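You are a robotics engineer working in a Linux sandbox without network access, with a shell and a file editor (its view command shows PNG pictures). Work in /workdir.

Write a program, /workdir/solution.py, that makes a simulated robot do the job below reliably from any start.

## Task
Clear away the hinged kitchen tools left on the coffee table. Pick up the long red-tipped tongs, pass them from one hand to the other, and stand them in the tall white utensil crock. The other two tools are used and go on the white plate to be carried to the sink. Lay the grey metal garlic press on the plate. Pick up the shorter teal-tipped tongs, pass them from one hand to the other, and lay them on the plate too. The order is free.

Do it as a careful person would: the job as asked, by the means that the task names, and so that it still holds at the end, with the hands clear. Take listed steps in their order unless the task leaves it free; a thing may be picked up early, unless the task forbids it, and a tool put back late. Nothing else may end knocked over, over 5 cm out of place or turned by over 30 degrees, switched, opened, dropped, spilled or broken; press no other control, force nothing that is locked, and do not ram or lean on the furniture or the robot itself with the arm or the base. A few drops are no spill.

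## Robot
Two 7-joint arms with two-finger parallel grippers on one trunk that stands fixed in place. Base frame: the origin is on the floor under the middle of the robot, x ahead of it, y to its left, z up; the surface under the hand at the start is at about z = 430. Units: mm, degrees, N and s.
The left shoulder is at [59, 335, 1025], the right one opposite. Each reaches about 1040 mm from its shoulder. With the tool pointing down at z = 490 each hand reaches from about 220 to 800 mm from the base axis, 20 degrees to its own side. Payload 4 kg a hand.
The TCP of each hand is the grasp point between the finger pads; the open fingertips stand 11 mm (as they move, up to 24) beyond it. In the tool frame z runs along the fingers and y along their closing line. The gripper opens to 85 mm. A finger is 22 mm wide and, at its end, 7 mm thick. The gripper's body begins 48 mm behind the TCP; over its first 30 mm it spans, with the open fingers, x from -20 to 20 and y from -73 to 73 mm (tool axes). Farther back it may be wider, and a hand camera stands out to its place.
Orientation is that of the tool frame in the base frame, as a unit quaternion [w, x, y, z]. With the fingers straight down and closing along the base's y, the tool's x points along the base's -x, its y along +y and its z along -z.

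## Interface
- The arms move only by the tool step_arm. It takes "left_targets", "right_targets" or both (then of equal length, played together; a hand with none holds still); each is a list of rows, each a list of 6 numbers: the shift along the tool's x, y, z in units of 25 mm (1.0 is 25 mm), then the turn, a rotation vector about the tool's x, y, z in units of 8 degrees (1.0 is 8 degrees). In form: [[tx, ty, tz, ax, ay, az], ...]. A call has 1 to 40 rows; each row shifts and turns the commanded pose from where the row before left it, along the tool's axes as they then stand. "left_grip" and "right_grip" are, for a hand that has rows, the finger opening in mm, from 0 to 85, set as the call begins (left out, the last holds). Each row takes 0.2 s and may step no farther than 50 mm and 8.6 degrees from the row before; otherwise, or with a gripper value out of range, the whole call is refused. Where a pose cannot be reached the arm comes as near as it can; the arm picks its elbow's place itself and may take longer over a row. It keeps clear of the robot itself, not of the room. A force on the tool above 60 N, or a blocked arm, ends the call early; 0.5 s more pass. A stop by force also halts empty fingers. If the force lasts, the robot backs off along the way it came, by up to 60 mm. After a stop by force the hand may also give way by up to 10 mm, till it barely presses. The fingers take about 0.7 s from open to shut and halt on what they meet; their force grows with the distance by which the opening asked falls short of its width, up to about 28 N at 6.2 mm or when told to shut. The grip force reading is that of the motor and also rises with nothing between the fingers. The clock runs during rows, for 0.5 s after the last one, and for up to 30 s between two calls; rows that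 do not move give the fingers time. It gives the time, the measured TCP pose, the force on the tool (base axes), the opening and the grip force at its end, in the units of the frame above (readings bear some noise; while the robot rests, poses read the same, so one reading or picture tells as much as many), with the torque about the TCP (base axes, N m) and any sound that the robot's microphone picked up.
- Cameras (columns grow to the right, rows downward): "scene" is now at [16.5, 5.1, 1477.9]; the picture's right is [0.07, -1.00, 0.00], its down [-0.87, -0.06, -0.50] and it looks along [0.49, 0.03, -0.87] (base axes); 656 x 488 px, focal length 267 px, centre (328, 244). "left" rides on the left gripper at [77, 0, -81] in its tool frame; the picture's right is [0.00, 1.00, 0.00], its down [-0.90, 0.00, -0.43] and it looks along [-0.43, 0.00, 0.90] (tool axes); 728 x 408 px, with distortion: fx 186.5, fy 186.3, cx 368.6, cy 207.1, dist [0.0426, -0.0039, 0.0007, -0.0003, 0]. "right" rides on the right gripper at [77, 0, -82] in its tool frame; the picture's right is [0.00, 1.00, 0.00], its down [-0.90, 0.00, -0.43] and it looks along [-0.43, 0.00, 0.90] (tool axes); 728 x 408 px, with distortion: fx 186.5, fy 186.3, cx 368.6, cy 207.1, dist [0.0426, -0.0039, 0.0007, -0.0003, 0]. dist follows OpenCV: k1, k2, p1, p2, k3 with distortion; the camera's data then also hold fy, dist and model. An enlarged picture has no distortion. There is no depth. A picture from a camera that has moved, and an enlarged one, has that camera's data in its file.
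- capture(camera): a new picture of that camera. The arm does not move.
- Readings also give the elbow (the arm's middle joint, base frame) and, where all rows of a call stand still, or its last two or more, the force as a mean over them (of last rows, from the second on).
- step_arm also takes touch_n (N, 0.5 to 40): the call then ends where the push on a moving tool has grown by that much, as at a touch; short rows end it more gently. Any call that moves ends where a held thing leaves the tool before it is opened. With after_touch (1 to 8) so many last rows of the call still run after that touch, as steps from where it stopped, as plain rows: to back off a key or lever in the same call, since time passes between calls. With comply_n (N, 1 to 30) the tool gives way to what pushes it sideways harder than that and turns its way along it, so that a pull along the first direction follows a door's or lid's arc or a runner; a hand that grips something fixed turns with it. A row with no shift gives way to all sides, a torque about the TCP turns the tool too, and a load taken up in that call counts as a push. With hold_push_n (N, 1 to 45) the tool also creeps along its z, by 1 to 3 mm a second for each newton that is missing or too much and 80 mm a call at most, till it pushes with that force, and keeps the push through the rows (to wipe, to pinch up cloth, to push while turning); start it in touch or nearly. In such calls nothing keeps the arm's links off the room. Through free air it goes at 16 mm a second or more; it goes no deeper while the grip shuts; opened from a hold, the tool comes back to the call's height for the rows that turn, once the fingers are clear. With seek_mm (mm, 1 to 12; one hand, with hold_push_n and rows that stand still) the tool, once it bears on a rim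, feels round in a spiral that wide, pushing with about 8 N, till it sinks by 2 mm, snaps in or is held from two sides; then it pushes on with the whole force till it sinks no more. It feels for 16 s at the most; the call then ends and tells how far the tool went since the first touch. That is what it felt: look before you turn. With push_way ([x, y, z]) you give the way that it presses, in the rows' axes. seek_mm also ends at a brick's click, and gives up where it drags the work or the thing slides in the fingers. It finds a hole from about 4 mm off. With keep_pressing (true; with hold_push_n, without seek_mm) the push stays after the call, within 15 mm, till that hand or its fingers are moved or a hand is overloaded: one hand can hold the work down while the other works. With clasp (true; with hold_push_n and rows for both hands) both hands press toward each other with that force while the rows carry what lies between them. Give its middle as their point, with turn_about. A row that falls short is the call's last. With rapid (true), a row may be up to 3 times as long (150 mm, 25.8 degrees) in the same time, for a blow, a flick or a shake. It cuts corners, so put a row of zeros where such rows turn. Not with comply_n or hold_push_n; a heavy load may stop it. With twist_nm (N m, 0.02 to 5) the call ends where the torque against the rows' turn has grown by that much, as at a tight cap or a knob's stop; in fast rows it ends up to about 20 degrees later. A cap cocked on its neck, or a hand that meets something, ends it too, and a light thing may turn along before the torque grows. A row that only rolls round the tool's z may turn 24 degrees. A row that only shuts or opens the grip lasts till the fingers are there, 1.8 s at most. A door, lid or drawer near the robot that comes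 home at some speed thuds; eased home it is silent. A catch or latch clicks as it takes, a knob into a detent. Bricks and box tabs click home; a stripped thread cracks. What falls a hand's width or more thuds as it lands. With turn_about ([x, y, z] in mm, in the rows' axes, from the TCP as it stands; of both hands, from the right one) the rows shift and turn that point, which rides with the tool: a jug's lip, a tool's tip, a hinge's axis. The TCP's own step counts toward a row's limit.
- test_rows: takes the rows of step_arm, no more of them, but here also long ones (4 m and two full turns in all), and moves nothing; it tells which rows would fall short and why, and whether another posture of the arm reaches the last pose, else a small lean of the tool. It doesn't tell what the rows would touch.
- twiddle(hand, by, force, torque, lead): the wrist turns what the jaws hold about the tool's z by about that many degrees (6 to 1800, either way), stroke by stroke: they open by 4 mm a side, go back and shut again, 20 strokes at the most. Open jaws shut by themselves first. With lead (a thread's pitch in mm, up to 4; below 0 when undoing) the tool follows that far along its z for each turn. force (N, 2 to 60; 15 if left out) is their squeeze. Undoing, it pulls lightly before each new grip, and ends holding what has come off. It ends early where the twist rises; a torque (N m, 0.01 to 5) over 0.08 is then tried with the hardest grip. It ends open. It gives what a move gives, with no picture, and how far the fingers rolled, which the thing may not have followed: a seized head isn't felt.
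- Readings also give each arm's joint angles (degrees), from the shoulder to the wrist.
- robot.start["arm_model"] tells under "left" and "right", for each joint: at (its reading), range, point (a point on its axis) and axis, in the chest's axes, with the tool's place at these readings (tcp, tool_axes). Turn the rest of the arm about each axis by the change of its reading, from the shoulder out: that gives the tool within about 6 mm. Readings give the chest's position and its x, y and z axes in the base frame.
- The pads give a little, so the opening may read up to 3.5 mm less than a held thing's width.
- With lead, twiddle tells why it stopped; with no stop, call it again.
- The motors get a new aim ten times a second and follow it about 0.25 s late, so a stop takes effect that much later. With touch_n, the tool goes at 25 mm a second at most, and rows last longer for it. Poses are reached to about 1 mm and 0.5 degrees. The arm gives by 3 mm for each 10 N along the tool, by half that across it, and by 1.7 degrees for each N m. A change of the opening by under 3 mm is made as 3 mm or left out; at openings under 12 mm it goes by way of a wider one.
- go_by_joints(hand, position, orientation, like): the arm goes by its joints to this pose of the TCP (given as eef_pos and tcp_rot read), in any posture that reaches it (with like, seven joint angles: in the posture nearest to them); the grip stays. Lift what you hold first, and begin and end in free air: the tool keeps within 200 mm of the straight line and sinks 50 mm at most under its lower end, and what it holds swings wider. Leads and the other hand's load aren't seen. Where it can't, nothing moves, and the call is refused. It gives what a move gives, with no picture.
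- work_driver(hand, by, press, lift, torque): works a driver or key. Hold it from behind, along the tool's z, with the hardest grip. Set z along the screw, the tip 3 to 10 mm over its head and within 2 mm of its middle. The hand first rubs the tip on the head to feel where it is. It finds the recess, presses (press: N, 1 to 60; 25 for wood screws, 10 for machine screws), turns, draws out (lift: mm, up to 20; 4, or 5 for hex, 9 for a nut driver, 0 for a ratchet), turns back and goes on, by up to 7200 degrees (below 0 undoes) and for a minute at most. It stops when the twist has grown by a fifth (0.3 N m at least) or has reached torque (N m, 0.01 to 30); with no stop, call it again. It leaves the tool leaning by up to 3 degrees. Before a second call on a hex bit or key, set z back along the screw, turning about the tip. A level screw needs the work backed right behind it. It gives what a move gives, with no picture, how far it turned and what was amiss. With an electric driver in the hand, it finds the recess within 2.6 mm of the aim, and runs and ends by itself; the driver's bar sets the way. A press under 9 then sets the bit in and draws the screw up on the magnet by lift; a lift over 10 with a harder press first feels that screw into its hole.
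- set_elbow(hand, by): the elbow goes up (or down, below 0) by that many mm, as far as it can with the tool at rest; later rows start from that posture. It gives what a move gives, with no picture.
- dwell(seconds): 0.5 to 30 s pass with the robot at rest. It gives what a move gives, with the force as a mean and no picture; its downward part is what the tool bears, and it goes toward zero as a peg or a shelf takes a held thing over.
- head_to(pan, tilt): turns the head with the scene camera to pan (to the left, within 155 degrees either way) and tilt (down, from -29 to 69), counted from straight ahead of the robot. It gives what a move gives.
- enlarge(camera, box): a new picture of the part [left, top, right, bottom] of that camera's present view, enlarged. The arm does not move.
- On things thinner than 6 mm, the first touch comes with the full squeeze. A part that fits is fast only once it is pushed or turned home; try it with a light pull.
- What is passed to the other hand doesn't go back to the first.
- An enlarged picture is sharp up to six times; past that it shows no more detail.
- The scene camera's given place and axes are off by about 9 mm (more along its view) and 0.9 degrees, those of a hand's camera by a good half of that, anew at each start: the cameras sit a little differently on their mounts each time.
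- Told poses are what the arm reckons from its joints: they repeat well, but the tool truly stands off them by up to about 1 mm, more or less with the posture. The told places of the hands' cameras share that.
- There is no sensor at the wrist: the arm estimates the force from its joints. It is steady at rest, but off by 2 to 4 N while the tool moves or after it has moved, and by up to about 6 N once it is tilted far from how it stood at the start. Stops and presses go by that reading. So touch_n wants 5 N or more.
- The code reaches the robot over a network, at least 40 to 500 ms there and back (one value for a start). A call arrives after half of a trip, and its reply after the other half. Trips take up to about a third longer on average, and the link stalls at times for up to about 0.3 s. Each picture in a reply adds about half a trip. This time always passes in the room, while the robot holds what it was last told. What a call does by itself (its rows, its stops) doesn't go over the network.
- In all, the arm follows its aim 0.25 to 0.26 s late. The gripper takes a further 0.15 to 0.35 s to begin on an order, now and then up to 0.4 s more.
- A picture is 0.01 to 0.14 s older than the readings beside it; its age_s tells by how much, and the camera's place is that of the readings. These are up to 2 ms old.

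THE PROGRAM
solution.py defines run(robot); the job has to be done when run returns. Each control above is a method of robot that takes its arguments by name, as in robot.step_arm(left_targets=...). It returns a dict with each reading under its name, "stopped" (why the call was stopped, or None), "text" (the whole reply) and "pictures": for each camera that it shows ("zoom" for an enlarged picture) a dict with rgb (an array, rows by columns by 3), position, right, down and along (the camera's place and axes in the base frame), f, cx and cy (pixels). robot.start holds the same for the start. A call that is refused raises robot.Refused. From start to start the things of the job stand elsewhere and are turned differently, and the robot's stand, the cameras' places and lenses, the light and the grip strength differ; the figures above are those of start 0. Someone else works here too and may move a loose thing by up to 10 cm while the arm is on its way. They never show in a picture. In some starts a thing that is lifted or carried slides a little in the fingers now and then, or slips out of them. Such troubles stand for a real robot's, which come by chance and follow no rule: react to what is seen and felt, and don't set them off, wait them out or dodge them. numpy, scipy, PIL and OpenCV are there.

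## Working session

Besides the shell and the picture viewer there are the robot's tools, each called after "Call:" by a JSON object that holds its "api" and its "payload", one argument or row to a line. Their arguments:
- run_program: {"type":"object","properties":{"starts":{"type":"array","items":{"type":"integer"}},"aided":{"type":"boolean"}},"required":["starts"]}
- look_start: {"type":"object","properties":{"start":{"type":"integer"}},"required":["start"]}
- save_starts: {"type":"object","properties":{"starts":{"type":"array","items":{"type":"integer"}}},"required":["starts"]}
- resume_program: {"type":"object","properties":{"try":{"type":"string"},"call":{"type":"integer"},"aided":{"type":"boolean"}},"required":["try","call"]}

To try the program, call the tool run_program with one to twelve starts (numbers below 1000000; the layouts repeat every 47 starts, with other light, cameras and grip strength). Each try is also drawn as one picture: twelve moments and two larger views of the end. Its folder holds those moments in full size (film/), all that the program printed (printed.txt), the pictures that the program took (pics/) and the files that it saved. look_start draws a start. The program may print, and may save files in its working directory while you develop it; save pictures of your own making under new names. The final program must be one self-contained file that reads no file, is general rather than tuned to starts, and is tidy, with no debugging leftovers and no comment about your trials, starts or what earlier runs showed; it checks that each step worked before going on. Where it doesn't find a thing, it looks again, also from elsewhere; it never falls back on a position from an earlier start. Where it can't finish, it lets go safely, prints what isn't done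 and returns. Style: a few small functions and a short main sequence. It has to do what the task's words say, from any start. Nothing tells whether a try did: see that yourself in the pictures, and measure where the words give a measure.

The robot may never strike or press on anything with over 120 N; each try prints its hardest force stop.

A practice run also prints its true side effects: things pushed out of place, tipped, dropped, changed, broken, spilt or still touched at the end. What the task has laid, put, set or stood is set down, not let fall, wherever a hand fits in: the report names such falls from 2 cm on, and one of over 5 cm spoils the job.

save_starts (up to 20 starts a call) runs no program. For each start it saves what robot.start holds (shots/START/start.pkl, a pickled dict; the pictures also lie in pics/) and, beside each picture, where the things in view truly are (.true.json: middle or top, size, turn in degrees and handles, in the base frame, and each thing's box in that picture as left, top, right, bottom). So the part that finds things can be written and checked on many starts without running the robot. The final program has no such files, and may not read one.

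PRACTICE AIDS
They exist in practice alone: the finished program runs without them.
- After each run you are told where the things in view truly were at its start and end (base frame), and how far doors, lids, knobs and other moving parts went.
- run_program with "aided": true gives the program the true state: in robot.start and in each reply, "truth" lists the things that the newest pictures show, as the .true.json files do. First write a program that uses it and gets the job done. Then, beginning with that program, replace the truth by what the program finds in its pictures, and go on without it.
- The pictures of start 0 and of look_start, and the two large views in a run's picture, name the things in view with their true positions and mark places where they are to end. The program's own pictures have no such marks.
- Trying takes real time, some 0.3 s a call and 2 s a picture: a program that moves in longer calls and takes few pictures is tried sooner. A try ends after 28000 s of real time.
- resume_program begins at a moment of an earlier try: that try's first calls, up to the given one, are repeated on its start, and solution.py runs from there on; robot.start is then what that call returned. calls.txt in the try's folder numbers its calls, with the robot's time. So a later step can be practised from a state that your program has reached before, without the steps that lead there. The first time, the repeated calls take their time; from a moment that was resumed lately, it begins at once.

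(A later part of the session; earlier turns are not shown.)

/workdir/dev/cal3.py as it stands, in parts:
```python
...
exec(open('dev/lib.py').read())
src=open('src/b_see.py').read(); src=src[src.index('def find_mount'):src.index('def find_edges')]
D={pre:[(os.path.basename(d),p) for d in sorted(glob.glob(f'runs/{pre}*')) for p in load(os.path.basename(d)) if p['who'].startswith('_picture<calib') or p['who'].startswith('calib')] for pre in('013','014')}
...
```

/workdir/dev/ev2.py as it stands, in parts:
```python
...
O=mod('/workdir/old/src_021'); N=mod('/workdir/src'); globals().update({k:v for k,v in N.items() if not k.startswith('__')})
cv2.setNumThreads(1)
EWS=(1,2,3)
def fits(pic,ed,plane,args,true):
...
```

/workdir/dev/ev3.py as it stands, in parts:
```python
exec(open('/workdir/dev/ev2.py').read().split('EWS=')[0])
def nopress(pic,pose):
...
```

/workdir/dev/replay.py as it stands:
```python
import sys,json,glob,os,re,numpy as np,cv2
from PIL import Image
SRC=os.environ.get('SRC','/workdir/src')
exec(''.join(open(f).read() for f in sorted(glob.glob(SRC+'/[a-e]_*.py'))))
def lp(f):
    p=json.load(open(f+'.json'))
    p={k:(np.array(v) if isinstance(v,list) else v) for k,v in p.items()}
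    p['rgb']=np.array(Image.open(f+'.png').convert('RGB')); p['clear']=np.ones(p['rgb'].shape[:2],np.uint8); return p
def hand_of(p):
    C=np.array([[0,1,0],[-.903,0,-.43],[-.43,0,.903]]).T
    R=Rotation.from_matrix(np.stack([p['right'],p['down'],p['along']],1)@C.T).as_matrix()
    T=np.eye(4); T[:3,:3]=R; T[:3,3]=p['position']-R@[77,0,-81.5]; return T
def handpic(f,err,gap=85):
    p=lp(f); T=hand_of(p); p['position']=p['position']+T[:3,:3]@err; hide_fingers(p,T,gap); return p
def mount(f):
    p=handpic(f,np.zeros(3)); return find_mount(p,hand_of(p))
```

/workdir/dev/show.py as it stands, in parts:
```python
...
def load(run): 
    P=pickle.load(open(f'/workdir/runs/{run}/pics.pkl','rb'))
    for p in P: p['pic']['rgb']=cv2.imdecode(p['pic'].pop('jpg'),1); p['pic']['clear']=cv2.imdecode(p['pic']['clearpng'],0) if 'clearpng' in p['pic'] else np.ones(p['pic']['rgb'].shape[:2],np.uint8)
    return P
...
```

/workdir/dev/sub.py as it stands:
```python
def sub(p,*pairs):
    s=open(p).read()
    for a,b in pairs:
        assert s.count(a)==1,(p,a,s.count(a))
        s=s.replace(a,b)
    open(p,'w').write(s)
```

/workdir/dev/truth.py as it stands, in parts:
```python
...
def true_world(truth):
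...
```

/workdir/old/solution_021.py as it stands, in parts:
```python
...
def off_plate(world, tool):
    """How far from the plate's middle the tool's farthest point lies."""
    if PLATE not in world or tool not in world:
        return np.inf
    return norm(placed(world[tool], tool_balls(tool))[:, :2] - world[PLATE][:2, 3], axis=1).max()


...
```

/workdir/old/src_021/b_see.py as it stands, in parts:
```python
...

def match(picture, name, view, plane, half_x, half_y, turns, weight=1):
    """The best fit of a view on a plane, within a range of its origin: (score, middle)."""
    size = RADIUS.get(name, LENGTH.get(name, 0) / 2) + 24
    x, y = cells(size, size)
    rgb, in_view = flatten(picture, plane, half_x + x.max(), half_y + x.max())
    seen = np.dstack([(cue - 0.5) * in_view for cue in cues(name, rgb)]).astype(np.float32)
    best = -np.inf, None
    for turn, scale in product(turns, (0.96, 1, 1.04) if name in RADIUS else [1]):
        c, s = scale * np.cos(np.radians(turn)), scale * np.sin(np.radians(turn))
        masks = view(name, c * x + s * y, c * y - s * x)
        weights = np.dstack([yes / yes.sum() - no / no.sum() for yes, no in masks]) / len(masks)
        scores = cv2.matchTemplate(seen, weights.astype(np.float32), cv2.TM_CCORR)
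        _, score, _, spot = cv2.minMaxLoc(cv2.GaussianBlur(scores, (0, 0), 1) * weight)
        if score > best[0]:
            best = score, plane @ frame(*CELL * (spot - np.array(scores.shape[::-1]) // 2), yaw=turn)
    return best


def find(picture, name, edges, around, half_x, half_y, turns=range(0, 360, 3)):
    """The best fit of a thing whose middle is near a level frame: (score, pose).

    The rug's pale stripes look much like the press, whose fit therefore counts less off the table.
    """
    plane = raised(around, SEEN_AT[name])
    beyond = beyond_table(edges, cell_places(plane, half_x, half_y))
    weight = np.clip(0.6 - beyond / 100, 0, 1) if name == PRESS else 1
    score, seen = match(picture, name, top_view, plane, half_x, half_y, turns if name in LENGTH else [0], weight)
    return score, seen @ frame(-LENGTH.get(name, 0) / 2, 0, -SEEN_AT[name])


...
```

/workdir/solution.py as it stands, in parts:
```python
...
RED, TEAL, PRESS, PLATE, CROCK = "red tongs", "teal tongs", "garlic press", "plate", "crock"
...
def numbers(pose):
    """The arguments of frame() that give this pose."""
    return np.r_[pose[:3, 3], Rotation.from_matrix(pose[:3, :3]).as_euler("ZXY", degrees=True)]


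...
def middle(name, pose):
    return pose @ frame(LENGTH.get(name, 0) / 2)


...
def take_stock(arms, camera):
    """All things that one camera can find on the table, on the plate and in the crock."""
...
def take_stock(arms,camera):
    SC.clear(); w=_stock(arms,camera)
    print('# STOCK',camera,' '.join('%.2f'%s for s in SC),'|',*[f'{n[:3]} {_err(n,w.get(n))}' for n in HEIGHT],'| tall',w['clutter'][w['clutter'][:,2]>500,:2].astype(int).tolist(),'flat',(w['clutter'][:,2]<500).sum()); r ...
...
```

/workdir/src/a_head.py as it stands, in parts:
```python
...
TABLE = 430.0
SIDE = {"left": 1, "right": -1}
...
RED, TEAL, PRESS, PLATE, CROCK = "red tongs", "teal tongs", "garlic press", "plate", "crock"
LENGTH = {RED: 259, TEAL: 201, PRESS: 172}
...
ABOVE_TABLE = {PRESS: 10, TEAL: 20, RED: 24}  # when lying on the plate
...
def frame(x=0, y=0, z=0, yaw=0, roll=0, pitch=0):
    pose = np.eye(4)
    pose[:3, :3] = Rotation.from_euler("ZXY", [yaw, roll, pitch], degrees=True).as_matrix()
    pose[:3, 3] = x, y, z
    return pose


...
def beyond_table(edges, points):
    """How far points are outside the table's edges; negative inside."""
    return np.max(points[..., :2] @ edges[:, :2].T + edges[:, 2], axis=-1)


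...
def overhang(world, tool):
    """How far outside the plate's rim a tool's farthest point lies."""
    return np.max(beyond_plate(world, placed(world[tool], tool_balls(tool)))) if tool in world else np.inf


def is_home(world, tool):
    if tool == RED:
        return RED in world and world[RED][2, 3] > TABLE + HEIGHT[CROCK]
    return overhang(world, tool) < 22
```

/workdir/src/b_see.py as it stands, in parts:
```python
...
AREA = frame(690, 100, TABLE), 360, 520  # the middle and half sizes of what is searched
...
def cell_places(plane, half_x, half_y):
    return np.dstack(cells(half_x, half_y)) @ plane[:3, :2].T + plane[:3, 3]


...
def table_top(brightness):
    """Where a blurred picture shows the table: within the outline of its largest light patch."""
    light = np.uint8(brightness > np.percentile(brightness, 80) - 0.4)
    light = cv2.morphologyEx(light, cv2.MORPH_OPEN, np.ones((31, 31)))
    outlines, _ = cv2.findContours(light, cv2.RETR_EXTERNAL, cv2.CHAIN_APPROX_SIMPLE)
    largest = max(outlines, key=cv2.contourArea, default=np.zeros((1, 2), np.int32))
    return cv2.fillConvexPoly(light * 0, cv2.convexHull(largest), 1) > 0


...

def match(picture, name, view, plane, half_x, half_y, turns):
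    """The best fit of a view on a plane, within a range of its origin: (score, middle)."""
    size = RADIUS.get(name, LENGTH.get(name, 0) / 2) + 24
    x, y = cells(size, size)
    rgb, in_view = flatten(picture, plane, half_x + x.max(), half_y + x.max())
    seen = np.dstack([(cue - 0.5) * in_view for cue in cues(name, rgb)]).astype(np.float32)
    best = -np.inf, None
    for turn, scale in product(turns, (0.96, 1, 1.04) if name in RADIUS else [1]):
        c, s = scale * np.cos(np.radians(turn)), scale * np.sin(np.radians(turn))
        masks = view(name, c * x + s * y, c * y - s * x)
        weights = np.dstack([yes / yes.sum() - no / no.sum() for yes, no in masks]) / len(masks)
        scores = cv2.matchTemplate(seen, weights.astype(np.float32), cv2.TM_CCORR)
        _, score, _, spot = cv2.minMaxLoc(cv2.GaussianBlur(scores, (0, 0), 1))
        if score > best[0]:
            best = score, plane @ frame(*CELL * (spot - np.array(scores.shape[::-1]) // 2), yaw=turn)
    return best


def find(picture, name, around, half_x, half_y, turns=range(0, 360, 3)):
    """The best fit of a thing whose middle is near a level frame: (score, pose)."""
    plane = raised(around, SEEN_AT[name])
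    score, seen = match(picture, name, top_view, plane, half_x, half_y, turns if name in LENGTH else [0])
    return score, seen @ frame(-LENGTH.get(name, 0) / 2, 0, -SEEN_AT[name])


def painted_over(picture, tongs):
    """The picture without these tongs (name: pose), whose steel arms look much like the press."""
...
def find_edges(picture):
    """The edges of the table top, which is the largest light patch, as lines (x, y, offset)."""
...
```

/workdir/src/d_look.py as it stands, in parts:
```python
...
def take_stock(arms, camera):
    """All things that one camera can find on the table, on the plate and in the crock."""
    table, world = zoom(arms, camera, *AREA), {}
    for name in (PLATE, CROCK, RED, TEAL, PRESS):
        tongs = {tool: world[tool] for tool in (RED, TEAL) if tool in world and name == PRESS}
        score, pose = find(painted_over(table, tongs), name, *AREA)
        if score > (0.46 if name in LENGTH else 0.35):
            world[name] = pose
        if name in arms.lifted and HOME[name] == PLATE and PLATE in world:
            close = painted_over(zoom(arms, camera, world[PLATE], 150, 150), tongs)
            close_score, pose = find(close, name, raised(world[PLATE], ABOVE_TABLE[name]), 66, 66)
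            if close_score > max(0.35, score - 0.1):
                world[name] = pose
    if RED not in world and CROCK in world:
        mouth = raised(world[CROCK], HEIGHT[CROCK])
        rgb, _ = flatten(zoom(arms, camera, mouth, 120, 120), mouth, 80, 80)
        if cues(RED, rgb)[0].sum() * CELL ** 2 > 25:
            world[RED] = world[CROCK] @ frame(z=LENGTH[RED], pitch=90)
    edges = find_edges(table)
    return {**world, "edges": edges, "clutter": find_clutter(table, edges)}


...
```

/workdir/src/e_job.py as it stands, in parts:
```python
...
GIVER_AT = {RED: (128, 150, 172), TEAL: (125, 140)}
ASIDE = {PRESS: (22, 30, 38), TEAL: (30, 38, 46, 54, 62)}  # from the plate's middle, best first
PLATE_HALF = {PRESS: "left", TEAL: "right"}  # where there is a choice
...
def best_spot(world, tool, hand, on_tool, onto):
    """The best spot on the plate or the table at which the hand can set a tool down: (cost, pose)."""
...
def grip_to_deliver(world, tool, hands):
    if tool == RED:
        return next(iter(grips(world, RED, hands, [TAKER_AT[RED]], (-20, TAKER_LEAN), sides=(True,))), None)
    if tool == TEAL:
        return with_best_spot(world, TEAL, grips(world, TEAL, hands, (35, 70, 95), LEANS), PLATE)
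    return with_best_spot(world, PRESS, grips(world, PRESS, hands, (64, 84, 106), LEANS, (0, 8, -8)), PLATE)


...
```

```bash
cd /workdir; for r in 318 306; do echo "== $r"; grep -E ">>>|MOVED|STOP" runs/022_start$r/log.txt | grep -v MOUNT | sed -E 's/ q\[[^]]*\]//; s/STOP stopped in row/STOP/; s/the force on the tool changed.*(MOVED|$)/\1/' | cut -c1-230; done
```

```text
== 318
>>> # STOCK scene 0.75 0.56 0.88 0.78 0.83 | red -5,33,2 tea -2,27,1 gar 2,31,1 pla -2,37 cro -6,33 | tall [[839, 278], [806, 493]] flat 213
>>> # AGAIN gar 0.83 moved 34 err 3,-2,1
>>> # AGAIN gar 0.69 moved 2 err 4,-1,1
>>> # DROP garlic press 125
 30 step_ar grip<release<lay<clear_away                  t61 r n1 [674,-71,508,-12,0,-0] F[1,-0,1] g60.7/0 MOVED[garlic press [693, -75, 494]->[693, -48, 444] y13 t90] MOVED[serving plate [704, -203, 442]->[764, -206, 442] y-92 t0
 31 step_ar follow<release<lay<clear_away                t63 r n4 [673,-71,588,-12,0,-0] F[0,-1,0] g60.7/0 MOVED[serving plate [764, -206, 442]->[804, -208, 442] y-91 t0] r4
>>> test drop
>>> # STOCK scene 0.73 0.55 0.89 0.77 0.71 0.03 | red -5,1,2 tea -2,-7,1 gar -3,10,-88 pla -2,4 cro -4,-1 | tall [[842, 245], [807, 460]] flat 218
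>>> # AGAIN gar 0.85 moved 5 err -1,9,-90
>>> # AGAIN gar 0.86 moved 4 err -4,8,-90
>>> # DROP garlic press 85
 50 step_ar grip<release<lay<clear_away                  t94 r n1 [731,-150,509,22,0,-30] F[1,-0,0] g60.7/0 MOVED[garlic press [752, -153, 495]->[759, -167, 459] y-52 t73] r3
>>> test drop
>>> # STOCK scene 0.72 0.55 0.89 0.77 0.65 0.69 | red -3,-1,2 tea -2,-7,-2 gar -7,5,166 pla 0,4 cro -2,-1 | tall [[844, 244], [809, 459]] flat 219
>>> # AGAIN tea 0.77 moved 7 err -2,-2,0
>>> # AGAIN tea 0.70 moved 0.0 err -2,-2,0
>>> # LOAD 0.57 slid 8 hinge [-127.    0.   10.] a0
>>> # DROP teal tongs 100
 87 step_ar grip<release<lay<clear_away                  t160 r n1 [671,-132,503,13,0,-35] F[1,-0,-0] g59.9/0 MOVED[pastry tongs [756, -111, 483]->[727, -72, 439] y124 t179] r8
>>> test drop
>>> # STOCK scene 0.72 0.56 0.89 0.81 0.24 0.63 0.71 | red -3,3,2 tea 10,11,179 gar -8,10,167 pla 0,8 cro -2,3 | tall [[843, 248], [810, 463]] flat 216
>>> # AGAIN tea 0.75 moved 10 err 11,5,-179
>>> # AGAIN tea 0.71 moved 6 err 12,8,179
>>> # DROP teal tongs 70
109 step_ar grip<release<lay<clear_away                  t193 r n1 [704,-160,510,14,0,-30] F[0,1,0] g59.9/0 MOVED[pastry tongs [772, -146, 488]->[772, -158, 476] y98 t169] r4
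>>> test drop
>>> # STOCK scene 0.70 0.55 0.89 0.44 0.48 0.62 0.63 | red -1,-3,2 tea 17,1,-179 gar -7,0,163 pla 2,2 cro 0,-3 | tall [[844, 242], [811, 457]] flat 219
>>> # AGAIN red 0.73 moved 7 err 1,-1,-0
>>> # AGAIN red 0.68 moved 7 err 2,-0,-2
>>> # LOAD 0.66 slid 8 hinge [-134.   -0.   12.] a0
>>> # AGAIN cro 0.55 moved 0.0 err 1,-0
>>> # LOAD 0.50 slid 10 hinge [17. -0.  5.] a145
155 step_ar follow<stand<clear_away                      t282 r n29 [821,68,674,28,-0,-69] F[-1,-2,-0] g13.3/39 STOP 19 (right hand): 
156 step_ar grip<release<stand<clear_away                t284 r n1 [821,68,674,28,-0,-69] F[-0,-2,-1] g54.8/0 MOVED[kitchen tongs [857, 84, 567]->[854, 65, 557] y126 t117] r5
>>> # STOCK scene 0.69 0.55 0.24 0.47 0.48 0.62 0.69 | red up tea 17,3,-179 gar -3,4,163 pla 2,4 cro 0,-1 | tall [[845, 244], [812, 459]] flat 218
>>> All three tools are cleared away.
== 306
>>> # STOCK scene 0.79 0.53 0.88 0.81 0.74 | red -34,-0,1 tea -28,-8,2 gar -24,-1,1 pla -27,5 cro -38,4 | tall [[768, 284], [733, 498]] flat 211
>>> # AGAIN gar 0.88 moved 26 err 2,0,1
>>> # AGAIN gar 0.58 moved 4 err 5,-2,1
>>> # DROP garlic press 142
 30 step_ar grip<release<lay<clear_away                  t66 r n1 [580,-78,507,35,0,-0] F[1,0,-1] g60.4/0 MOVED[garlic press [578, -79, 489]->[560, -31, 444] y14 t90] r4
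>>> test drop
>>> # STOCK scene 0.79 0.53 0.88 0.81 0.79 0.04 | red -8,2,1 tea -2,-6,2 gar -2,13,-89 pla -3,5 cro -12,6 | tall [[793, 285], [758, 499]] flat 213
>>> # AGAIN gar 0.92 moved 3 err 0,12,-89
>>> # AGAIN gar 0.71 moved 10 err 10,14,-89
>>> # DROP garlic press 85
 50 step_ar grip<release<lay<clear_away                  t101 r n1 [629,-142,507,30,0,-0] F[2,-2,-1] g60.1/0 MOVED[garlic press [625, -156, 494]->[618, -149, 456] y-89 t80] r3
>>> test drop
>>> # STOCK scene 0.76 0.53 0.89 0.82 0.79 0.53 | red -6,-0,1 tea 0,-8,2 gar -2,9,26 pla 1,3 cro -10,4 | tall [[795, 283], [761, 498]] flat 211
>>> # AGAIN gar 0.78 moved 4 err -4,8,28
>>> # AGAIN gar 0.77 moved 5 err -5,5,30
 65 step_ar follow<pick<clear_away                       t126 r n10 [612,-145,473,31,0,-0] F[3,-1,4] g39.9/0 STOP 8 (right hand): 
>>> # DROP garlic press 110
 71 step_ar grip<release<lay<clear_away                  t136 r n1 [591,-113,506,-24,-0,-0] F[1,1,0] g60.1/0 MOVED[garlic press [591, -122, 491]->[591, -121, 460] y-86 t86] r6
>>> test drop
>>> # STOCK scene 0.76 0.52 0.88 0.81 0.76 0.36 | red -8,-0,1 tea -2,-8,2 gar 17,7,146 pla -2,3 cro -12,4 | tall [[793, 283], [759, 496]] flat 211
>>> # AGAIN tea 0.77 moved 7 err -1,-2,0
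>>> # AGAIN tea 0.76 moved 2 err -1,-4,0
>>> # LOAD 0.72 slid 4 hinge [-121.    0.   16.] a0
>>> # DROP teal tongs 100
108 step_ar grip<release<lay<clear_away                  t204 r n1 [563,-182,502,47,-0,-35] F[-0,0,0] g60.1/0 MOVED[pastry tongs [618, -122, 485]->[602, -167, 466] y-55 t16] r4
109 step_ar follow<release<lay<clear_away                t206 r n4 [538,-209,571,47,-0,-35] F[1,1,-3] g60.1/0 MOVED[pastry tongs [602, -167, 466]->[609, -179, 465] y-58 t27] r4
>>> test drop
>>> # STOCK scene 0.71 0.54 0.88 0.40 0.37 0.68 0.32 | red -6,4,1 tea 2,-11,-26 gar 25,11,-31 pla 0,9 cro -10,8 | tall [[795, 289], [760, 502]] flat 209
>>> # AGAIN red 0.79 moved 9 err -1,0,-1
>>> # AGAIN red 0.75 moved 0.0 err -1,0,-1
>>> # LOAD 0.76 slid 0 hinge [-128.   -0.   18.] a-0
>>> # AGAIN cro 0.53 moved 8 err 1,-1
>>> # LOAD 0.59 slid 16 hinge [19.  0.  4.] a144
154 step_ar follow<stand<clear_away                      t299 r n28 [848,-48,678,20,0,-68] F[1,1,1] g12.5/27 STOP 17 (right hand): 
155 step_ar grip<release<stand<clear_away                t301 r n1 [848,-49,678,20,0,-68] F[2,2,0] g54.8/0 MOVED[kitchen tongs [884, -35, 568]->[876, -51, 557] y110 t117] r6
>>> # STOCK scene 0.71 0.48 0.27 0.38 0.38 0.69 0.32 | red up tea 6,-13,-26 gar 27,9,-31 pla 4,5 cro -6,6 | tall [[799, 285], [764, 499]] flat 209
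>>> # AGAIN gar 0.66 moved 35 err -1,12,-39
>>> # AGAIN gar 0.66 moved 20 err -3,19,-29
>>> # AGAIN gar 0.64 moved 3 err -6,18,-29
179 step_ar follow<pick<clear_away                       t339 l n9 [588,-106,474,-25,-0,-15] F[1,0,5] g40.3/0 STOP 8 (left hand): 
183 test_ro feasible<try_route<travel<lay<lay            l ok MOVED[pastry tongs [621, -217, 468]->[627, -227, 454] y116 t175] r1
185 step_ar follow<lay<lay<clear_away                    t350 l n20 [601,57,462,-90,0,-14] F[0,2,-1] g20.1/27 STOP 11 (left hand): 
>>> # STOCK scene 0.76 0.49 0.28 0.73 0.65 0.88 0.40 | red up tea 11,14,175 gar 9,1,-91 pla 5,6 cro -6,6 | tall [[799, 285], [764, 499]] flat 209
>>> # AGAIN gar 0.94 moved 2 err 11,1,-91
>>> # AGAIN gar 0.95 moved 3 err 9,3,-91
210 step_ar follow<lay<lay<clear_away                    t393 l n20 [601,71,458,-90,0,-0] F[1,1,-1] g20.1/26 STOP 13 (left hand): 
>>> # STOCK scene 0.75 0.48 0.29 0.73 0.65 0.83 0.40 | red up tea 13,14,175 gar 11,1,-92 pla 7,6 cro -4,6 | tall [[801, 285], [767, 500]] flat 210
>>> # AGAIN gar 0.92 moved 2 err 9,1,-92
>>> # AGAIN gar 0.92 moved 5 err 9,5,-90
235 step_ar follow<lay<lay<clear_away                    t435 l n20 [601,71,456,-90,0,0] F[0,0,1] g20.1/27 STOP 13 (left hand): 
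>>> # STOCK scene 0.76 0.48 0.28 0.73 0.65 0.88 0.40 | red up tea 11,14,175 gar 9,1,-90 pla 5,6 cro -6,6 | tall [[799, 285], [764, 499]] flat 209
>>> # AGAIN gar 0.95 moved 0.0 err 9,1,-90
>>> # AGAIN gar 0.94 moved 2 err 9,3,-90
260 step_ar follow<lay<lay<clear_away                    t477 l n20 [601,70,457,-90,0,0] F[2,2,1] g20.1/27 STOP 13 (left hand): 
>>> # STOCK scene 0.76 0.49 0.28 0.73 0.65 0.88 0.40 | red up tea 11,14,175 gar 9,0,-90 pla 5,6 cro -8,6 | tall [[799, 285], [764, 499]] flat 209
>>> # AGAIN gar 0.95 moved 0.0 err 9,0,-90
>>> # AGAIN gar 0.95 moved 2 err 9,2,-90
285 step_ar follow<lay<lay<clear_away                    t518 l n20 [600,71,460,-90,-0,0] F[-0,2,-0] g20.1/27 STOP 11 (left hand): 
>>> # STOCK scene 0.76 0.48 0.28 0.73 0.65 0.89 0.40 | red up tea 11,14,175 gar 9,-1,-91 pla 5,6 cro -6,6 | tall [[799, 285], [764, 499]] flat 209
>>> # AGAIN gar 0.94 moved 3 err 11,1,-91
>>> # AGAIN gar 0.94 moved 3 err 9,3,-91
310 step_ar follow<lay<lay<clear_away                    t560 l n20 [600,71,457,-90,0,0] F[-0,1,-1] g20.1/26 STOP 13 (left hand): 
>>> # STOCK scene 0.76 0.48 0.29 0.73 0.65 0.88 0.40 | red up tea 13,16,175 gar 11,2,-93 pla 7,8 cro -4,8 | tall [[801, 287], [767, 502]] flat 211
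>>> Not done: garlic press
```

```bash
cd /workdir && cat dev/ends2.py; ls runs/022_start306/film
```

```text
import sys,glob,os,cv2,numpy as np
ims=[]
for d in sorted(glob.glob(f'/workdir/runs/{sys.argv[1]}*')):
    Z=[f for f in sorted(glob.glob(d+'/pics/*zoom*')) if not f.endswith('json')][-2:]
    im=np.hstack([cv2.resize(cv2.imread(f)[:,100:560],(276,293)) for f in Z]); cv2.putText(im,d.split('_')[-1],(4,16),0,.6,(0,255,255),2); ims.append(im)
while len(ims)%3: ims.append(ims[0]*0)
cv2.imwrite('/workdir/dev/m.png',np.vstack([np.hstack(ims[i:i+3]) for i in range(0,len(ims),3)]))
00_0s.png
01_66s.png
02_107s.png
03_194s.png
04_317s.png
05_366s.png
06_408s.png
07_451s.png
08_521s.png
09_563s.png
10_573s.png
11_577s.png
```

```bash
cd /workdir && for r in 342 13 7; do echo "== $r"; grep -E ">>> ([a-z]|# DROP)|MOVED|pick.*STOP|draw_off|grip<pick" runs/022_start$r/log.txt | sed -E 's/ q\[[^]]*\]//; s/STOP stopped in row/STOP/; s/\((right|left) hand\): the force on the tool changed[^M]*//; s/step_ar //; s/ +/ /g; s/<clear_away//' | cut -c1-190; done
```

```text
== 342
 26 grip<pick t54 r n1 [608,1,456,0,-0,0] F[0,1,-3] g15.6/40 r3
>>> # DROP garlic press 142
 30 grip<release<lay t59 r n1 [705,-72,508,38,-0,-0] F[-1,1,-1] g60.0/0 MOVED[garlic press [707, -71, 494]->[693, -74, 451] y163 t9] r5
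>>> test drop
 48 grip<pick t89 r n1 [696,-60,459,74,0,-15] F[1,2,1] g15.6/40 IN[gar r 65,-0,23 a-157 o-0] r4
>>> # DROP garlic press 110
 52 grip<release<lay t95 r n1 [659,-113,509,24,0,-15] F[2,0,-0] g60.0/0 MOVED[garlic press [645, -118, 501]->[592, -39, 444] y-148 t90] r4
>>> test drop
 68 grip<pick t121 r n1 [593,-49,460,32,-0,-15] F[1,2,1] g20.1/40 r3
>>> # DROP garlic press 135
 72 grip<release<lay t126 r n1 [691,-85,509,42,-0,-15] F[1,1,1] g60.3/0 MOVED[garlic press [688, -75, 494]->[691, -72, 446] y109 t47] r6
>>> test drop
 88 grip<pick t154 l n1 [480,154,456,176,-0,0] F[0,-1,-1] g13.2/36 | heard: click, thud r10
>>> # DROP teal tongs 150
111 grip<release<lay t202 r n1 [621,-64,502,1,0,-35] F[2,2,-0] g60.0/0 MOVED[pastry tongs [703, -61, 484]->[699, -40, 439] y170 t93] r5
>>> test drop
149 grip<pick t259 l n1 [566,308,457,171,0,0] F[-1,-2,-1] g19.2/35 | heard: click, thud r9
178 grip<release<stand t326 r n1 [724,114,672,34,-0,-66] F[2,3,1] g54.9/0 MOVED[kitchen tongs [757, 136, 567]->[757, 117, 557] y126 t117] r6
224 follow<pick t394 r n3 [720,-68,498,17,-8,-15] F[-1,1,1] g32.1/0 MOVED[pastry tongs [699, -40, 439]->[701, -44, 441] y-95 t71] r6
225 follow<pick t396 r n10 [721,-66,493,17,-8,-16] F[1,2,1] g32.1/0 STOP 5 
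227 grip<draw_off_plate<pick t398 r n1 [720,-68,493,17,-8,-15] F[2,1,-3] g0.0/31 r6
228 follow<draw_off_plate<pick t401 r n10 [725,-22,492,17,-8,-15] F[1,1,-0] g0.0/32 r9
229 grip<release<draw_off_plate<pick t402 r n1 [725,-23,493,17,-8,-15] F[1,1,-1] g39.9/0 r4
230 follow<release<draw_off_plate<pick t404 r n4 [706,-20,569,17,-8,-15] F[2,2,-3] g39.9/0 r4
>>> the garlic press lay against the plate
249 grip<pick t432 r n1 [726,12,459,31,-0,-30] F[1,1,-1] g5.1/38 r6
252 follow<try_route<travel<lay t438 r n17 [577,108,484,90,0,-30] F[2,6,-3] g5.1/38 MOVED[kitchen tongs [757, 117, 557]->[751, 122, 558] y115 t116] r18
274 grip<pick t471 r n1 [593,50,460,84,-0,-16] F[2,0,2] g18.9/40 | heard: click, thud r7
>>> # DROP teal tongs 125
278 grip<release<lay t478 r n1 [651,-96,509,-11,-0,-15] F[2,2,-1] g60.0/0 MOVED[pastry tongs [658, -97, 489]->[648, -76, 457] y-102 t12] r6
>>> test drop
297 follow<pick t504 r n10 [712,-75,464,18,-0,-15] F[1,2,5] g39.9/1 MOVED[serving plate [702, -218, 442]->[701, -213, 458] y-132 t14] r11
298 grip<pick t506 r n1 [712,-74,463,18,-0,-15] F[-1,2,6] g20.1/40 MOVED[serving plate [701, -213, 458]->[705, -221, 442] y-128 t0] r6
== 13
 26 grip<pick t56 r n1 [612,2,457,0,-0,0] F[-1,0,0] g15.5/33 r3
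>>> # DROP garlic press 125
 30 grip<release<lay t62 r n1 [656,-98,506,-4,0,0] F[0,-0,-1] g60.3/0 MOVED[garlic press [654, -99, 491]->[651, -111, 461] y-57 t92] r4
>>> test drop
 45 follow<pick t88 r n10 [651,-118,472,136,-0,0] F[0,2,4] g40.5/0 STOP 10 MOVED[garlic press [651, -111, 461]->[651, -108, 457] y-36 t89] MOVED[serving plate [702, -218, 442]->[701, -217, 4
 47 grip<pick t91 r n1 [651,-117,474,136,-0,0] F[-0,2,4] g20.0/34 r3
>>> # DROP garlic press 125
 51 grip<release<lay t99 r n1 [632,-109,508,16,0,-0] F[0,-1,0] g60.8/0 MOVED[garlic press [640, -116, 491]->[622, -37, 444] y-166 t90] r4
>>> test drop
 67 grip<pick t127 r n1 [623,-44,457,13,0,-0] F[-0,-0,4] g20.0/34 r5
>>> # DROP garlic press 135
 71 grip<release<lay t132 r n1 [638,-96,507,-15,-0,-0] F[-0,0,-0] g59.6/0 MOVED[garlic press [641, -87, 493]->[645, -81, 444] y-164 t90] r6
>>> test drop
 87 grip<pick t161 l n1 [477,151,458,174,0,0] F[-1,-0,-0] g13.2/31 | heard: click, thud r9
>>> # DROP teal tongs 100
108 grip<release<lay t208 r n1 [592,-89,503,-20,0,-35] F[-1,-1,-1] g60.8/0 MOVED[pastry tongs [669, -116, 483]->[674, -106, 463] y-118 t9] r6
>>> test drop
135 follow<pick t252 r n9 [705,-154,469,-29,-0,-15] F[-0,-1,0] g30.0/0 STOP 9 
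137 grip<pick t254 r n1 [707,-152,474,-29,0,-15] F[-2,-1,4] g5.2/31 IN[pas r -144,-8,-30 a17 o1] r6
142 grip<release<lay<lay t266 r n1 [584,113,457,90,-0,-15] F[1,-2,-0] g20.0/0 MOVED[pastry tongs [555, 60, 445]->[556, 60, 439] y5 t1] r5
160 grip<pick t299 r n1 [565,58,457,94,-0,-0] F[0,1,-1] g18.8/29 | heard: click, thud r10
>>> # DROP teal tongs 150
164 grip<release<lay t306 r n1 [657,-69,508,35,0,-0] F[0,-0,0] g60.3/0 MOVED[pastry tongs [659, -68, 489]->[634, -31, 439] y-68 t1] r7
>>> test drop
182 grip<pick t337 l n1 [564,308,457,171,0,-0] F[-3,1,0] g19.2/29 | heard: click, thud r10
211 grip<release<stand t406 r n1 [736,112,673,33,0,-67] F[2,-0,2] g55.6/0 MOVED[kitchen tongs [762, 130, 567]->[761, 115, 557] y134 t117] r6
232 follow<pick t439 r n9 [627,-98,468,16,0,-30] F[-1,1,5] g40.5/1 STOP 9 MOVED[serving plate [707, -216, 442]->[702, -215, 456] y-126 t12] r10
234 grip<draw_off_plate<pick t442 r n1 [628,-99,470,16,0,-30] F[2,-1,4] g20.0/34 r6
235 follow<draw_off_plate<pick t445 r n10 [606,-61,470,16,0,-30] F[2,-4,8] g20.0/34 MOVED[serving plate [699, -217, 456]->[701, -220, 442] y-130 t0] r10
236 grip<release<draw_off_plate<pick t446 r n1 [606,-62,470,16,0,-30] F[0,-2,2] g40.5/0 MOVED[pastry tongs [621, -4, 439]->[619, 3, 439] y-69 t1] r8
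237 follow<release<draw_off_plate<pick t448 r n4 [572,-69,538,16,0,-30] F[1,0,2] g40.5/0 r5
>>> the garlic press lay against the plate
255 follow<pick t474 r n10 [609,-69,475,22,8,-0] F[0,2,2] g32.1/0 STOP 8 
>>> the grip on the garlic press failed
277 grip<pick t505 r n1 [608,-67,459,18,8,-0] F[0,-0,0] g20.0/34 r5
305 grip<pick t546 r n1 [607,-11,460,21,-0,-16] F[-1,0,6] g18.8/35 | heard: click, thud r6
310 grip<release<lay<lay t557 r n1 [600,38,460,90,-0,-15] F[-0,-0,-0] g51.7/0 MOVED[pastry tongs [600, 54, 439]->[589, 54, 439] y0 t1] r4
330 grip<pick t588 r n1 [598,47,459,90,0,-15] F[0,-2,2] g18.8/34 | heard: click, thud r5
338 grip<release<lay<lay t600 r n1 [695,-249,480,10,-0,-15] F[-1,-1,-1] g53.6/0 MOVED[pastry tongs [704, -248, 459]->[702, -236, 459] y-80 t2] r6
== 7
 26 grip<pick t52 r n1 [563,-203,459,141,-0,-15] F[-1,1,-0] g16.0/24 r4
>>> # DROP garlic press 150
 30 grip<release<lay t59 r n1 [739,-91,509,37,-0,-15] F[-1,-2,-1] g59.5/0 MOVED[garlic press [743, -88, 492]->[735, -64, 444] y50 t90] r4
>>> test drop
 46 grip<pick t84 r n1 [710,-78,459,50,-0,-15] F[-1,-1,-0] g20.0/25 r3
>>> # DROP garlic press 110
 50 grip<release<lay t92 r n1 [743,-130,508,8,0,-15] F[0,-2,-2] g60.0/0 MOVED[garlic press [771, -137, 493]->[770, -74, 450] y89 t180] r4
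>>> test drop
 66 grip<pick t116 r n1 [740,-74,460,0,0,-30] F[2,-2,-0] g16.0/25 r4
>>> # DROP garlic press 110
 70 grip<release<lay t122 r n1 [719,-140,510,15,-0,-30] F[-0,-2,-2] g60.5/0 MOVED[garlic press [748, -133, 499]->[745, -137, 474] y100 t180] r5
>>> test drop
 86 grip<pick t146 l n1 [638,184,458,84,-0,0] F[0,-1,1] g18.4/24 | heard: click, thud r5
 91 grip<release<lay<lay t158 l n1 [601,101,458,-90,0,0] F[1,-3,-0] g45.6/0 MOVED[pastry tongs [602, 62, 439]->[611, 61, 439] y180 t1] r6
109 grip<pick t183 l n1 [599,36,458,-90,0,-0] F[-1,-4,0] g13.1/25 | heard: click, thud r4
>>> # DROP teal tongs 150
130 grip<release<lay t223 r n1 [654,-118,502,19,0,-35] F[3,1,-2] g60.0/0 MOVED[pastry tongs [736, -87, 486]->[724, -86, 439] y-72 t1] r4
>>> test drop
146 follow<pick t243 r n3 [661,-116,498,18,-0,-30] F[-1,-1,1] g42.9/0 MOVED[garlic press [745, -137, 474]->[747, -130, 481] y90 t160] r6
147 follow<pick t244 r n10 [660,-116,498,18,-0,-30] F[-3,-1,2] g43.2/0 STOP 3 
150 follow<release<pick t248 r n4 [629,-126,571,18,-0,-30] F[-0,-0,-1] g42.4/0 MOVED[garlic press [748, -128, 478]->[751, -130, 474] y91 t180] r5
>>> the grip on the teal tongs failed
167 grip<pick t272 l n1 [723,172,459,90,0,12] F[0,-3,-2] g19.2/22 | heard: click, thud r10
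196 grip<release<stand t329 r n1 [834,15,677,24,0,-67] F[1,-2,-2] g54.7/0 MOVED[kitchen tongs [865, 26, 567]->[858, 8, 557] y112 t117] r4
222 follow<pick t369 r n10 [836,-149,473,-30,16,-30] F[1,-0,-1] g40.3/0 STOP 9 MOVED[garlic press [751, -130, 474]->[744, -131, 474] y92 t180] r8
224 grip<pick t371 r n1 [837,-148,475,-30,16,-30] F[1,0,0] g0.0/19 r5
>>> the grip on the garlic press failed
248 grip<pick t402 r n1 [769,-60,459,20,0,-30] F[-0,-3,-1] g5.1/23 r4
273 grip<pick t441 r n1 [591,50,459,82,0,-15] F[1,0,-1] g18.9/22 | heard: click, thud r7
>>> # DROP teal tongs 100
277 grip<release<lay t447 r n1 [716,-156,509,22,-0,-15] F[0,-0,-2] g60.5/0 MOVED[garlic press [735, -137, 473]->[736, -142, 472] y83 t175] MOVED[pastry tongs [722, -154, 490]->[727, -176, 47
>>> test drop
319 follow<pick t500 r n15 [718,-183,467,21,0,-15] F[0,-0,2] g65.6/1 STOP 15 MOVED[garlic press [736, -142, 472]->[738, -135, 467] y75 t178] MOVED[serving plate [793, -233, 442]->[786, -236,
321 grip<pick t503 r n1 [718,-179,472,21,1,-15] F[-3,3,7] g17.3/25 r7
349 grip<pick t542 r n1 [708,-108,462,25,-8,-15] F[0,-1,-2] g16.0/25 r9
```

```bash
cd /workdir && cat > dev/t.py <<'E'
exec(open('/workdir/dev/replay.py').read())
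import time
from multiprocessing import Pool
def trial(a):
    seed,tool,asides=a; ASIDE[tool]=asides; rng=np.random.default_rng(seed); other=TEAL if tool==PRESS else PRESS
    w={'clutter':np.zeros((0,4)),PLATE:frame(rng.uniform(540,840),rng.uniform(-295,-150),TABLE),CROCK:frame(880,60,TABLE)}
    while True:
        w[other]=w[PLATE]@frame(*rng.uniform(-90,90,2),ABOVE_TABLE[other],rng.uniform(0,360))@frame(-LENGTH[other]/2)
        if is_home(w,other): break
    w[tool]=frame(600,60,TABLE,90)@frame(-LENGTH[tool]/2)
    t=time.time(); g=grip_to_deliver(w,tool,SIDE if tool==PRESS else ['right'])
    if g is None: return 0,0,time.time()-t
    w[tool]=best_spot(w,tool,g.hand,g.on_tool,PLATE)[1]
    return 1,overhang(w,tool),time.time()-t
for tool,A in ((PRESS,(22,30,38)),(PRESS,tuple(range(22,71,8))),(TEAL,(30,38,46,54,62))):
    r=np.array(Pool(2).map(trial,[(s,tool,A) for s in range(60)]))
    print(tool,A,'found %.2f'%r[:,0].mean(),'max overhang %.0f'%r[:,1].max(),'time med %.1f max %.1f'%(np.median(r[:,2]),r[:,2].max()))
E
time python3 dev/t.py
```

```text
garlic press (22, 30, 38) found 0.78 max overhang 0 time med 0.5 max 0.9
garlic press (22, 30, 38, 46, 54, 62, 70) found 0.98 max overhang 0 time med 1.1 max 1.6
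teal tongs (30, 38, 46, 54, 62) found 0.98 max overhang 10 time med 0.3 max 1.5
real	1m2.001s
user	1m56.758s
sys	0m0.134s
```

```bash
cd /workdir && python3 - <<'E'
exec(open('dev/sub.py').read())
sub('src/e_job.py',("ASIDE = {PRESS: (22, 30, 38), TEAL: (30, 38, 46, 54, 62)}","ASIDE = {PRESS: range(22, 71, 8), TEAL: range(30, 63, 8)}"))
sub('dev/ev2.py',("cv2.setNumThreads(1)","cv2.setNumThreads(1); off_plate=O['off_plate']"),("EWS=(1,2,3)","EWS=(1,)"))
E
python3 dev/ev2.py
cat > dev/t.py <<'E'
exec(open('/workdir/dev/replay.py').read())
for run,pairs in (('021_start318',(('136','138'),('193','195'))),('021_start306',(('138','140'),('192','194'),('244','246')))):
  d=f'/workdir/runs/{run}/pics/'
  for a,b in pairs:
    class A: lifted={PRESS,TEAL,RED}
    def zoom(arms,camera,around,hx,hy,height=60): return lp(d+(a if hx>200 else b)+'_zoom')
    _find=globals().setdefault('F0',find); S=[]
    def find(*k):
        r=_find(*k); S.append((k[1][:3],round(r[0],2))); return r
    w=take_stock(A,'scene'); print(run,a,S,'press at',numbers(middle(PRESS,w[PRESS]))[:2].round(),'home',is_home(w,PRESS))
E
python3 dev/t.py; cat src/[a-e]_*.py > solution.py; python3 -m pyflakes solution.py 2>/dev/null; awk 'length>120' solution.py | wc -l; wc -l solution.py; diff old/solution_021.py solution.py | grep -c '^[<>]'
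```

```text
[498. -30. 430. -15.   0.   0.]
0 old 202 [0.63 0.64 0.65 0.66] med 0.90 along [14. 14. 12. 12. 12. 11. 11. 11.] lat [14.  7.  5.  5.] rms [4.1 2.3]
0 1 202 [0.32 0.34 0.47 0.49] med 0.88 along [36. 36. 36. 12. 12. 11. 11. 11.] lat [163.  14.   7.   5.] rms [ 5.9 11.7]
1 old 15 [0.61 0.63 0.63 0.64] med 0.72 along [21. 11. 10. 10.  4.  4.  2.  1.] lat [3. 3. 3. 2.] rms [7.4 1.9]
1 1 15 [0.61 0.63 0.63 0.64] med 0.72 along [21. 11. 10. 10.  4.  4.  1.  1.] lat [3. 3. 2. 2.] rms [7.4 1.9]
2 old 19 [0.62 0.63 0.66 0.71] med 0.74 along [36. 36. 36. 36. 34. 32. 14. 14.] lat [2. 2. 2. 0.] rms [21.1  0.8]
2 1 19 [0.55 0.56 0.57 0.58] med 0.67 along [8. 6. 4. 4. 4. 4. 4. 4.] lat [2. 2. 2. 2.] rms [3.4 1. ]
021_start318 136 [('pla', 0.73), ('cro', 0.56), ('red', 0.89), ('tea', 0.66), ('tea', 0.65), ('gar', 0.83), ('gar', 0.28)] press at [544.  20.] home False
021_start318 193 [('pla', 0.73), ('cro', 0.53), ('red', 0.26), ('tea', 0.66), ('tea', 0.65), ('gar', 0.83), ('gar', 0.29)] press at [546.  20.] home False
021_start306 138 [('pla', 0.77), ('cro', 0.53), ('red', 0.89), ('tea', 0.64), ('tea', 0.6), ('gar', 0.7), ('gar', 0.36)] press at [470. -30.] home False
021_start306 192 [('pla', 0.78), ('cro', 0.5), ('red', 0.25), ('tea', 0.65), ('tea', 0.6), ('gar', 0.69), ('gar', 0.37)] press at [470. -30.] home False
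021_start306 244 [('pla', 0.75), ('cro', 0.49), ('red', 0.26), ('tea', 0.63), ('tea', 0.58), ('gar', 0.75), ('gar', 0.76)] press at [ 580. -176.] home True
0
925 solution.py
126
```

```bash
cd /workdir && python3 - <<'E'
exec(open('dev/sub.py').read())
sub('src/b_see.py',('''    light = cv2.morphologyEx(light, cv2.MORPH_OPEN, np.ones((31, 31)))
    outlines, _ = cv2.findContours(light, cv2.RETR_EXTERNAL, cv2.CHAIN_APPROX_SIMPLE)
    largest = max(outlines, key=cv2.contourArea, default=np.zeros((1, 2), np.int32))
    return cv2.fillConvexPoly(light * 0, cv2.convexHull(largest), 1) > 0
''','''    outlines, _ = cv2.findContours(light, cv2.RETR_EXTERNAL, cv2.CHAIN_APPROX_SIMPLE)
    return cv2.fillConvexPoly(light * 0, cv2.convexHull(max(outlines, key=cv2.contourArea)), 1) > 0
'''),
("def match(picture, name, view, plane, half_x, half_y, turns):","def match(picture, name, view, plane, half_x, half_y, turns, weight=1):"),
("cv2.GaussianBlur(scores, (0, 0), 1))","cv2.GaussianBlur(scores, (0, 0), 1) * weight)"),
("def find(picture, name, around, half_x, half_y, turns=range(0, 360, 3)):","def find(picture, name, around, half_x, half_y, turns=range(0, 360, 3), weight=1):"),
("turns if name in LENGTH else [0])","turns if name in LENGTH else [0], weight)"))
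sub('src/d_look.py',('''    """All things that one camera can find on the table, on the plate and in the crock."""
    table, world = zoom(arms, camera, *AREA), {}
''','''    """All things that one camera can find on the table, on the plate and in the crock.

    The rug's pale stripes look much like the press, whose fit therefore counts less off the table.
    """
    table, world = zoom(arms, camera, *AREA), {}
    edges = find_edges(table)
    on_table = np.clip(0.6 - beyond_table(edges, cell_places(*AREA)) / 100, 0, 1)
'''),
("find(painted_over(table, tongs), name, *AREA)","find(painted_over(table, tongs), name, *AREA, weight=on_table if name == PRESS else 1)"),
('''    edges = find_edges(table)
    return {**world''','''    return {**world'''))
E
python3 dev/ev2.py; python3 dev/t.py 2>&1 | tail -1
cat > dev/ev4.py <<'E'
exec(open('/workdir/dev/ev2.py').read().split('EWS=')[0])
def one(run):
    P=load(run); W={}; out=[]; seen=set()
    for i,p in enumerate(P):
        if p['truth']: W.update(true_world(p['truth']))
        M={m[0]:m for m in p.get('match',[])}
        if PRESS not in M or PRESS not in W or 'take_stock' not in p['who']: continue
        if M[PRESS][3]>100: table=p['pic']; continue
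        state=(int(off_plate(W,PRESS)<200),int(off_plate(W,TEAL)<200))
        if state in seen and not run.startswith('018'): continue
        seen.add(state)
        class A: lifted={PRESS,TEAL}
        N['zoom']=lambda arms,camera,around,hx,hy,height=60: table if hx>200 else p['pic']
        w=N['take_stock'](A,'scene')
        rel=lambda w,t:(middle(t,w[t])-w[PLATE])[:2,3]
        out.append((f'{run}:{i}',state,[round(norm(rel(w,t)-rel(W,t))) if t in w and PLATE in w else 999 for t in (PRESS,TEAL)],[bool(is_home(w,t))==bool(is_home(W,t)) for t in (PRESS,TEAL)]))
    return out
if __name__=='__main__':
    runs=[d.split('/')[-2] for d in sorted(glob.glob('/workdir/runs/01[4-8]*/pics.pkl'))]
    R=sum(Pool(2).map(one,runs),[]); print(len(R),'surveys; median error',np.median([r[2] for r in R],axis=0))
    for r in R:
        if max(r[2])>28 or not all(r[3]): print(r)
E
time python3 dev/ev4.py
```

```text
[498. -30. 430. -15.   0.   0.]
0 old 202 [0.63 0.64 0.65 0.66] med 0.90 along [14. 14. 12. 12. 12. 11. 11. 11.] lat [14.  7.  5.  5.] rms [4.1 2.3]
0 1 202 [0.53 0.54 0.56 0.57] med 0.89 along [12. 12. 11. 11. 11. 11. 10. 10.] lat [14.  7.  5.  5.] rms [3.9 2.3]
1 old 15 [0.61 0.63 0.63 0.64] med 0.72 along [21. 11. 10. 10.  4.  4.  2.  1.] lat [3. 3. 3. 2.] rms [7.4 1.9]
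1 1 15 [0.61 0.63 0.63 0.64] med 0.72 along [21. 11. 10. 10.  4.  4.  2.  1.] lat [3. 3. 3. 2.] rms [7.4 1.9]
2 old 19 [0.62 0.63 0.66 0.71] med 0.74 along [36. 36. 36. 36. 34. 32. 14. 14.] lat [2. 2. 2. 0.] rms [21.1  0.8]
2 1 19 [0.56 0.57 0.58 0.59] med 0.71 along [8. 6. 4. 4. 4. 2. 2. 2.] lat [2. 2. 2. 2.] rms [3.1 1. ]
TypeError: find() got an unexpected keyword argument 'weight'
206 surveys; median error [10.  6.]
('015_start41:20', (1, 1), [40, 2], [True, True])
('016_start44:20', (1, 1), [48, 9], [True, True])
('016_start46:22', (1, 1), [38, 6], [True, True])
('018_start19:25', (1, 1), [31, 4], [True, True])
('018_start19:30', (1, 1), [31, 4], [True, True])
('018_start19:36', (1, 1), [31, 4], [True, True])
('018_start19:45', (1, 1), [29, 4], [True, True])
('018_start19:69', (1, 1), [32, 1], [True, True])
('018_start19:77', (1, 1), [32, 1], [True, True])
('018_start22:25', (1, 1), [35, 11], [True, True])
('018_start27:33', (1, 1), [28, 48], [True, True])
('018_start27:43', (1, 1), [28, 48], [True, True])
('018_start7:31', (1, 1), [30, 11], [True, True])
('018_start7:38', (1, 1), [46, 1], [True, True])
('018_start7:47', (1, 1), [46, 1], [True, True])
('018_start7:54', (1, 1), [34, 2], [True, True])
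real	8m8.737s
user	14m0.941s
sys	0m13.295s
```

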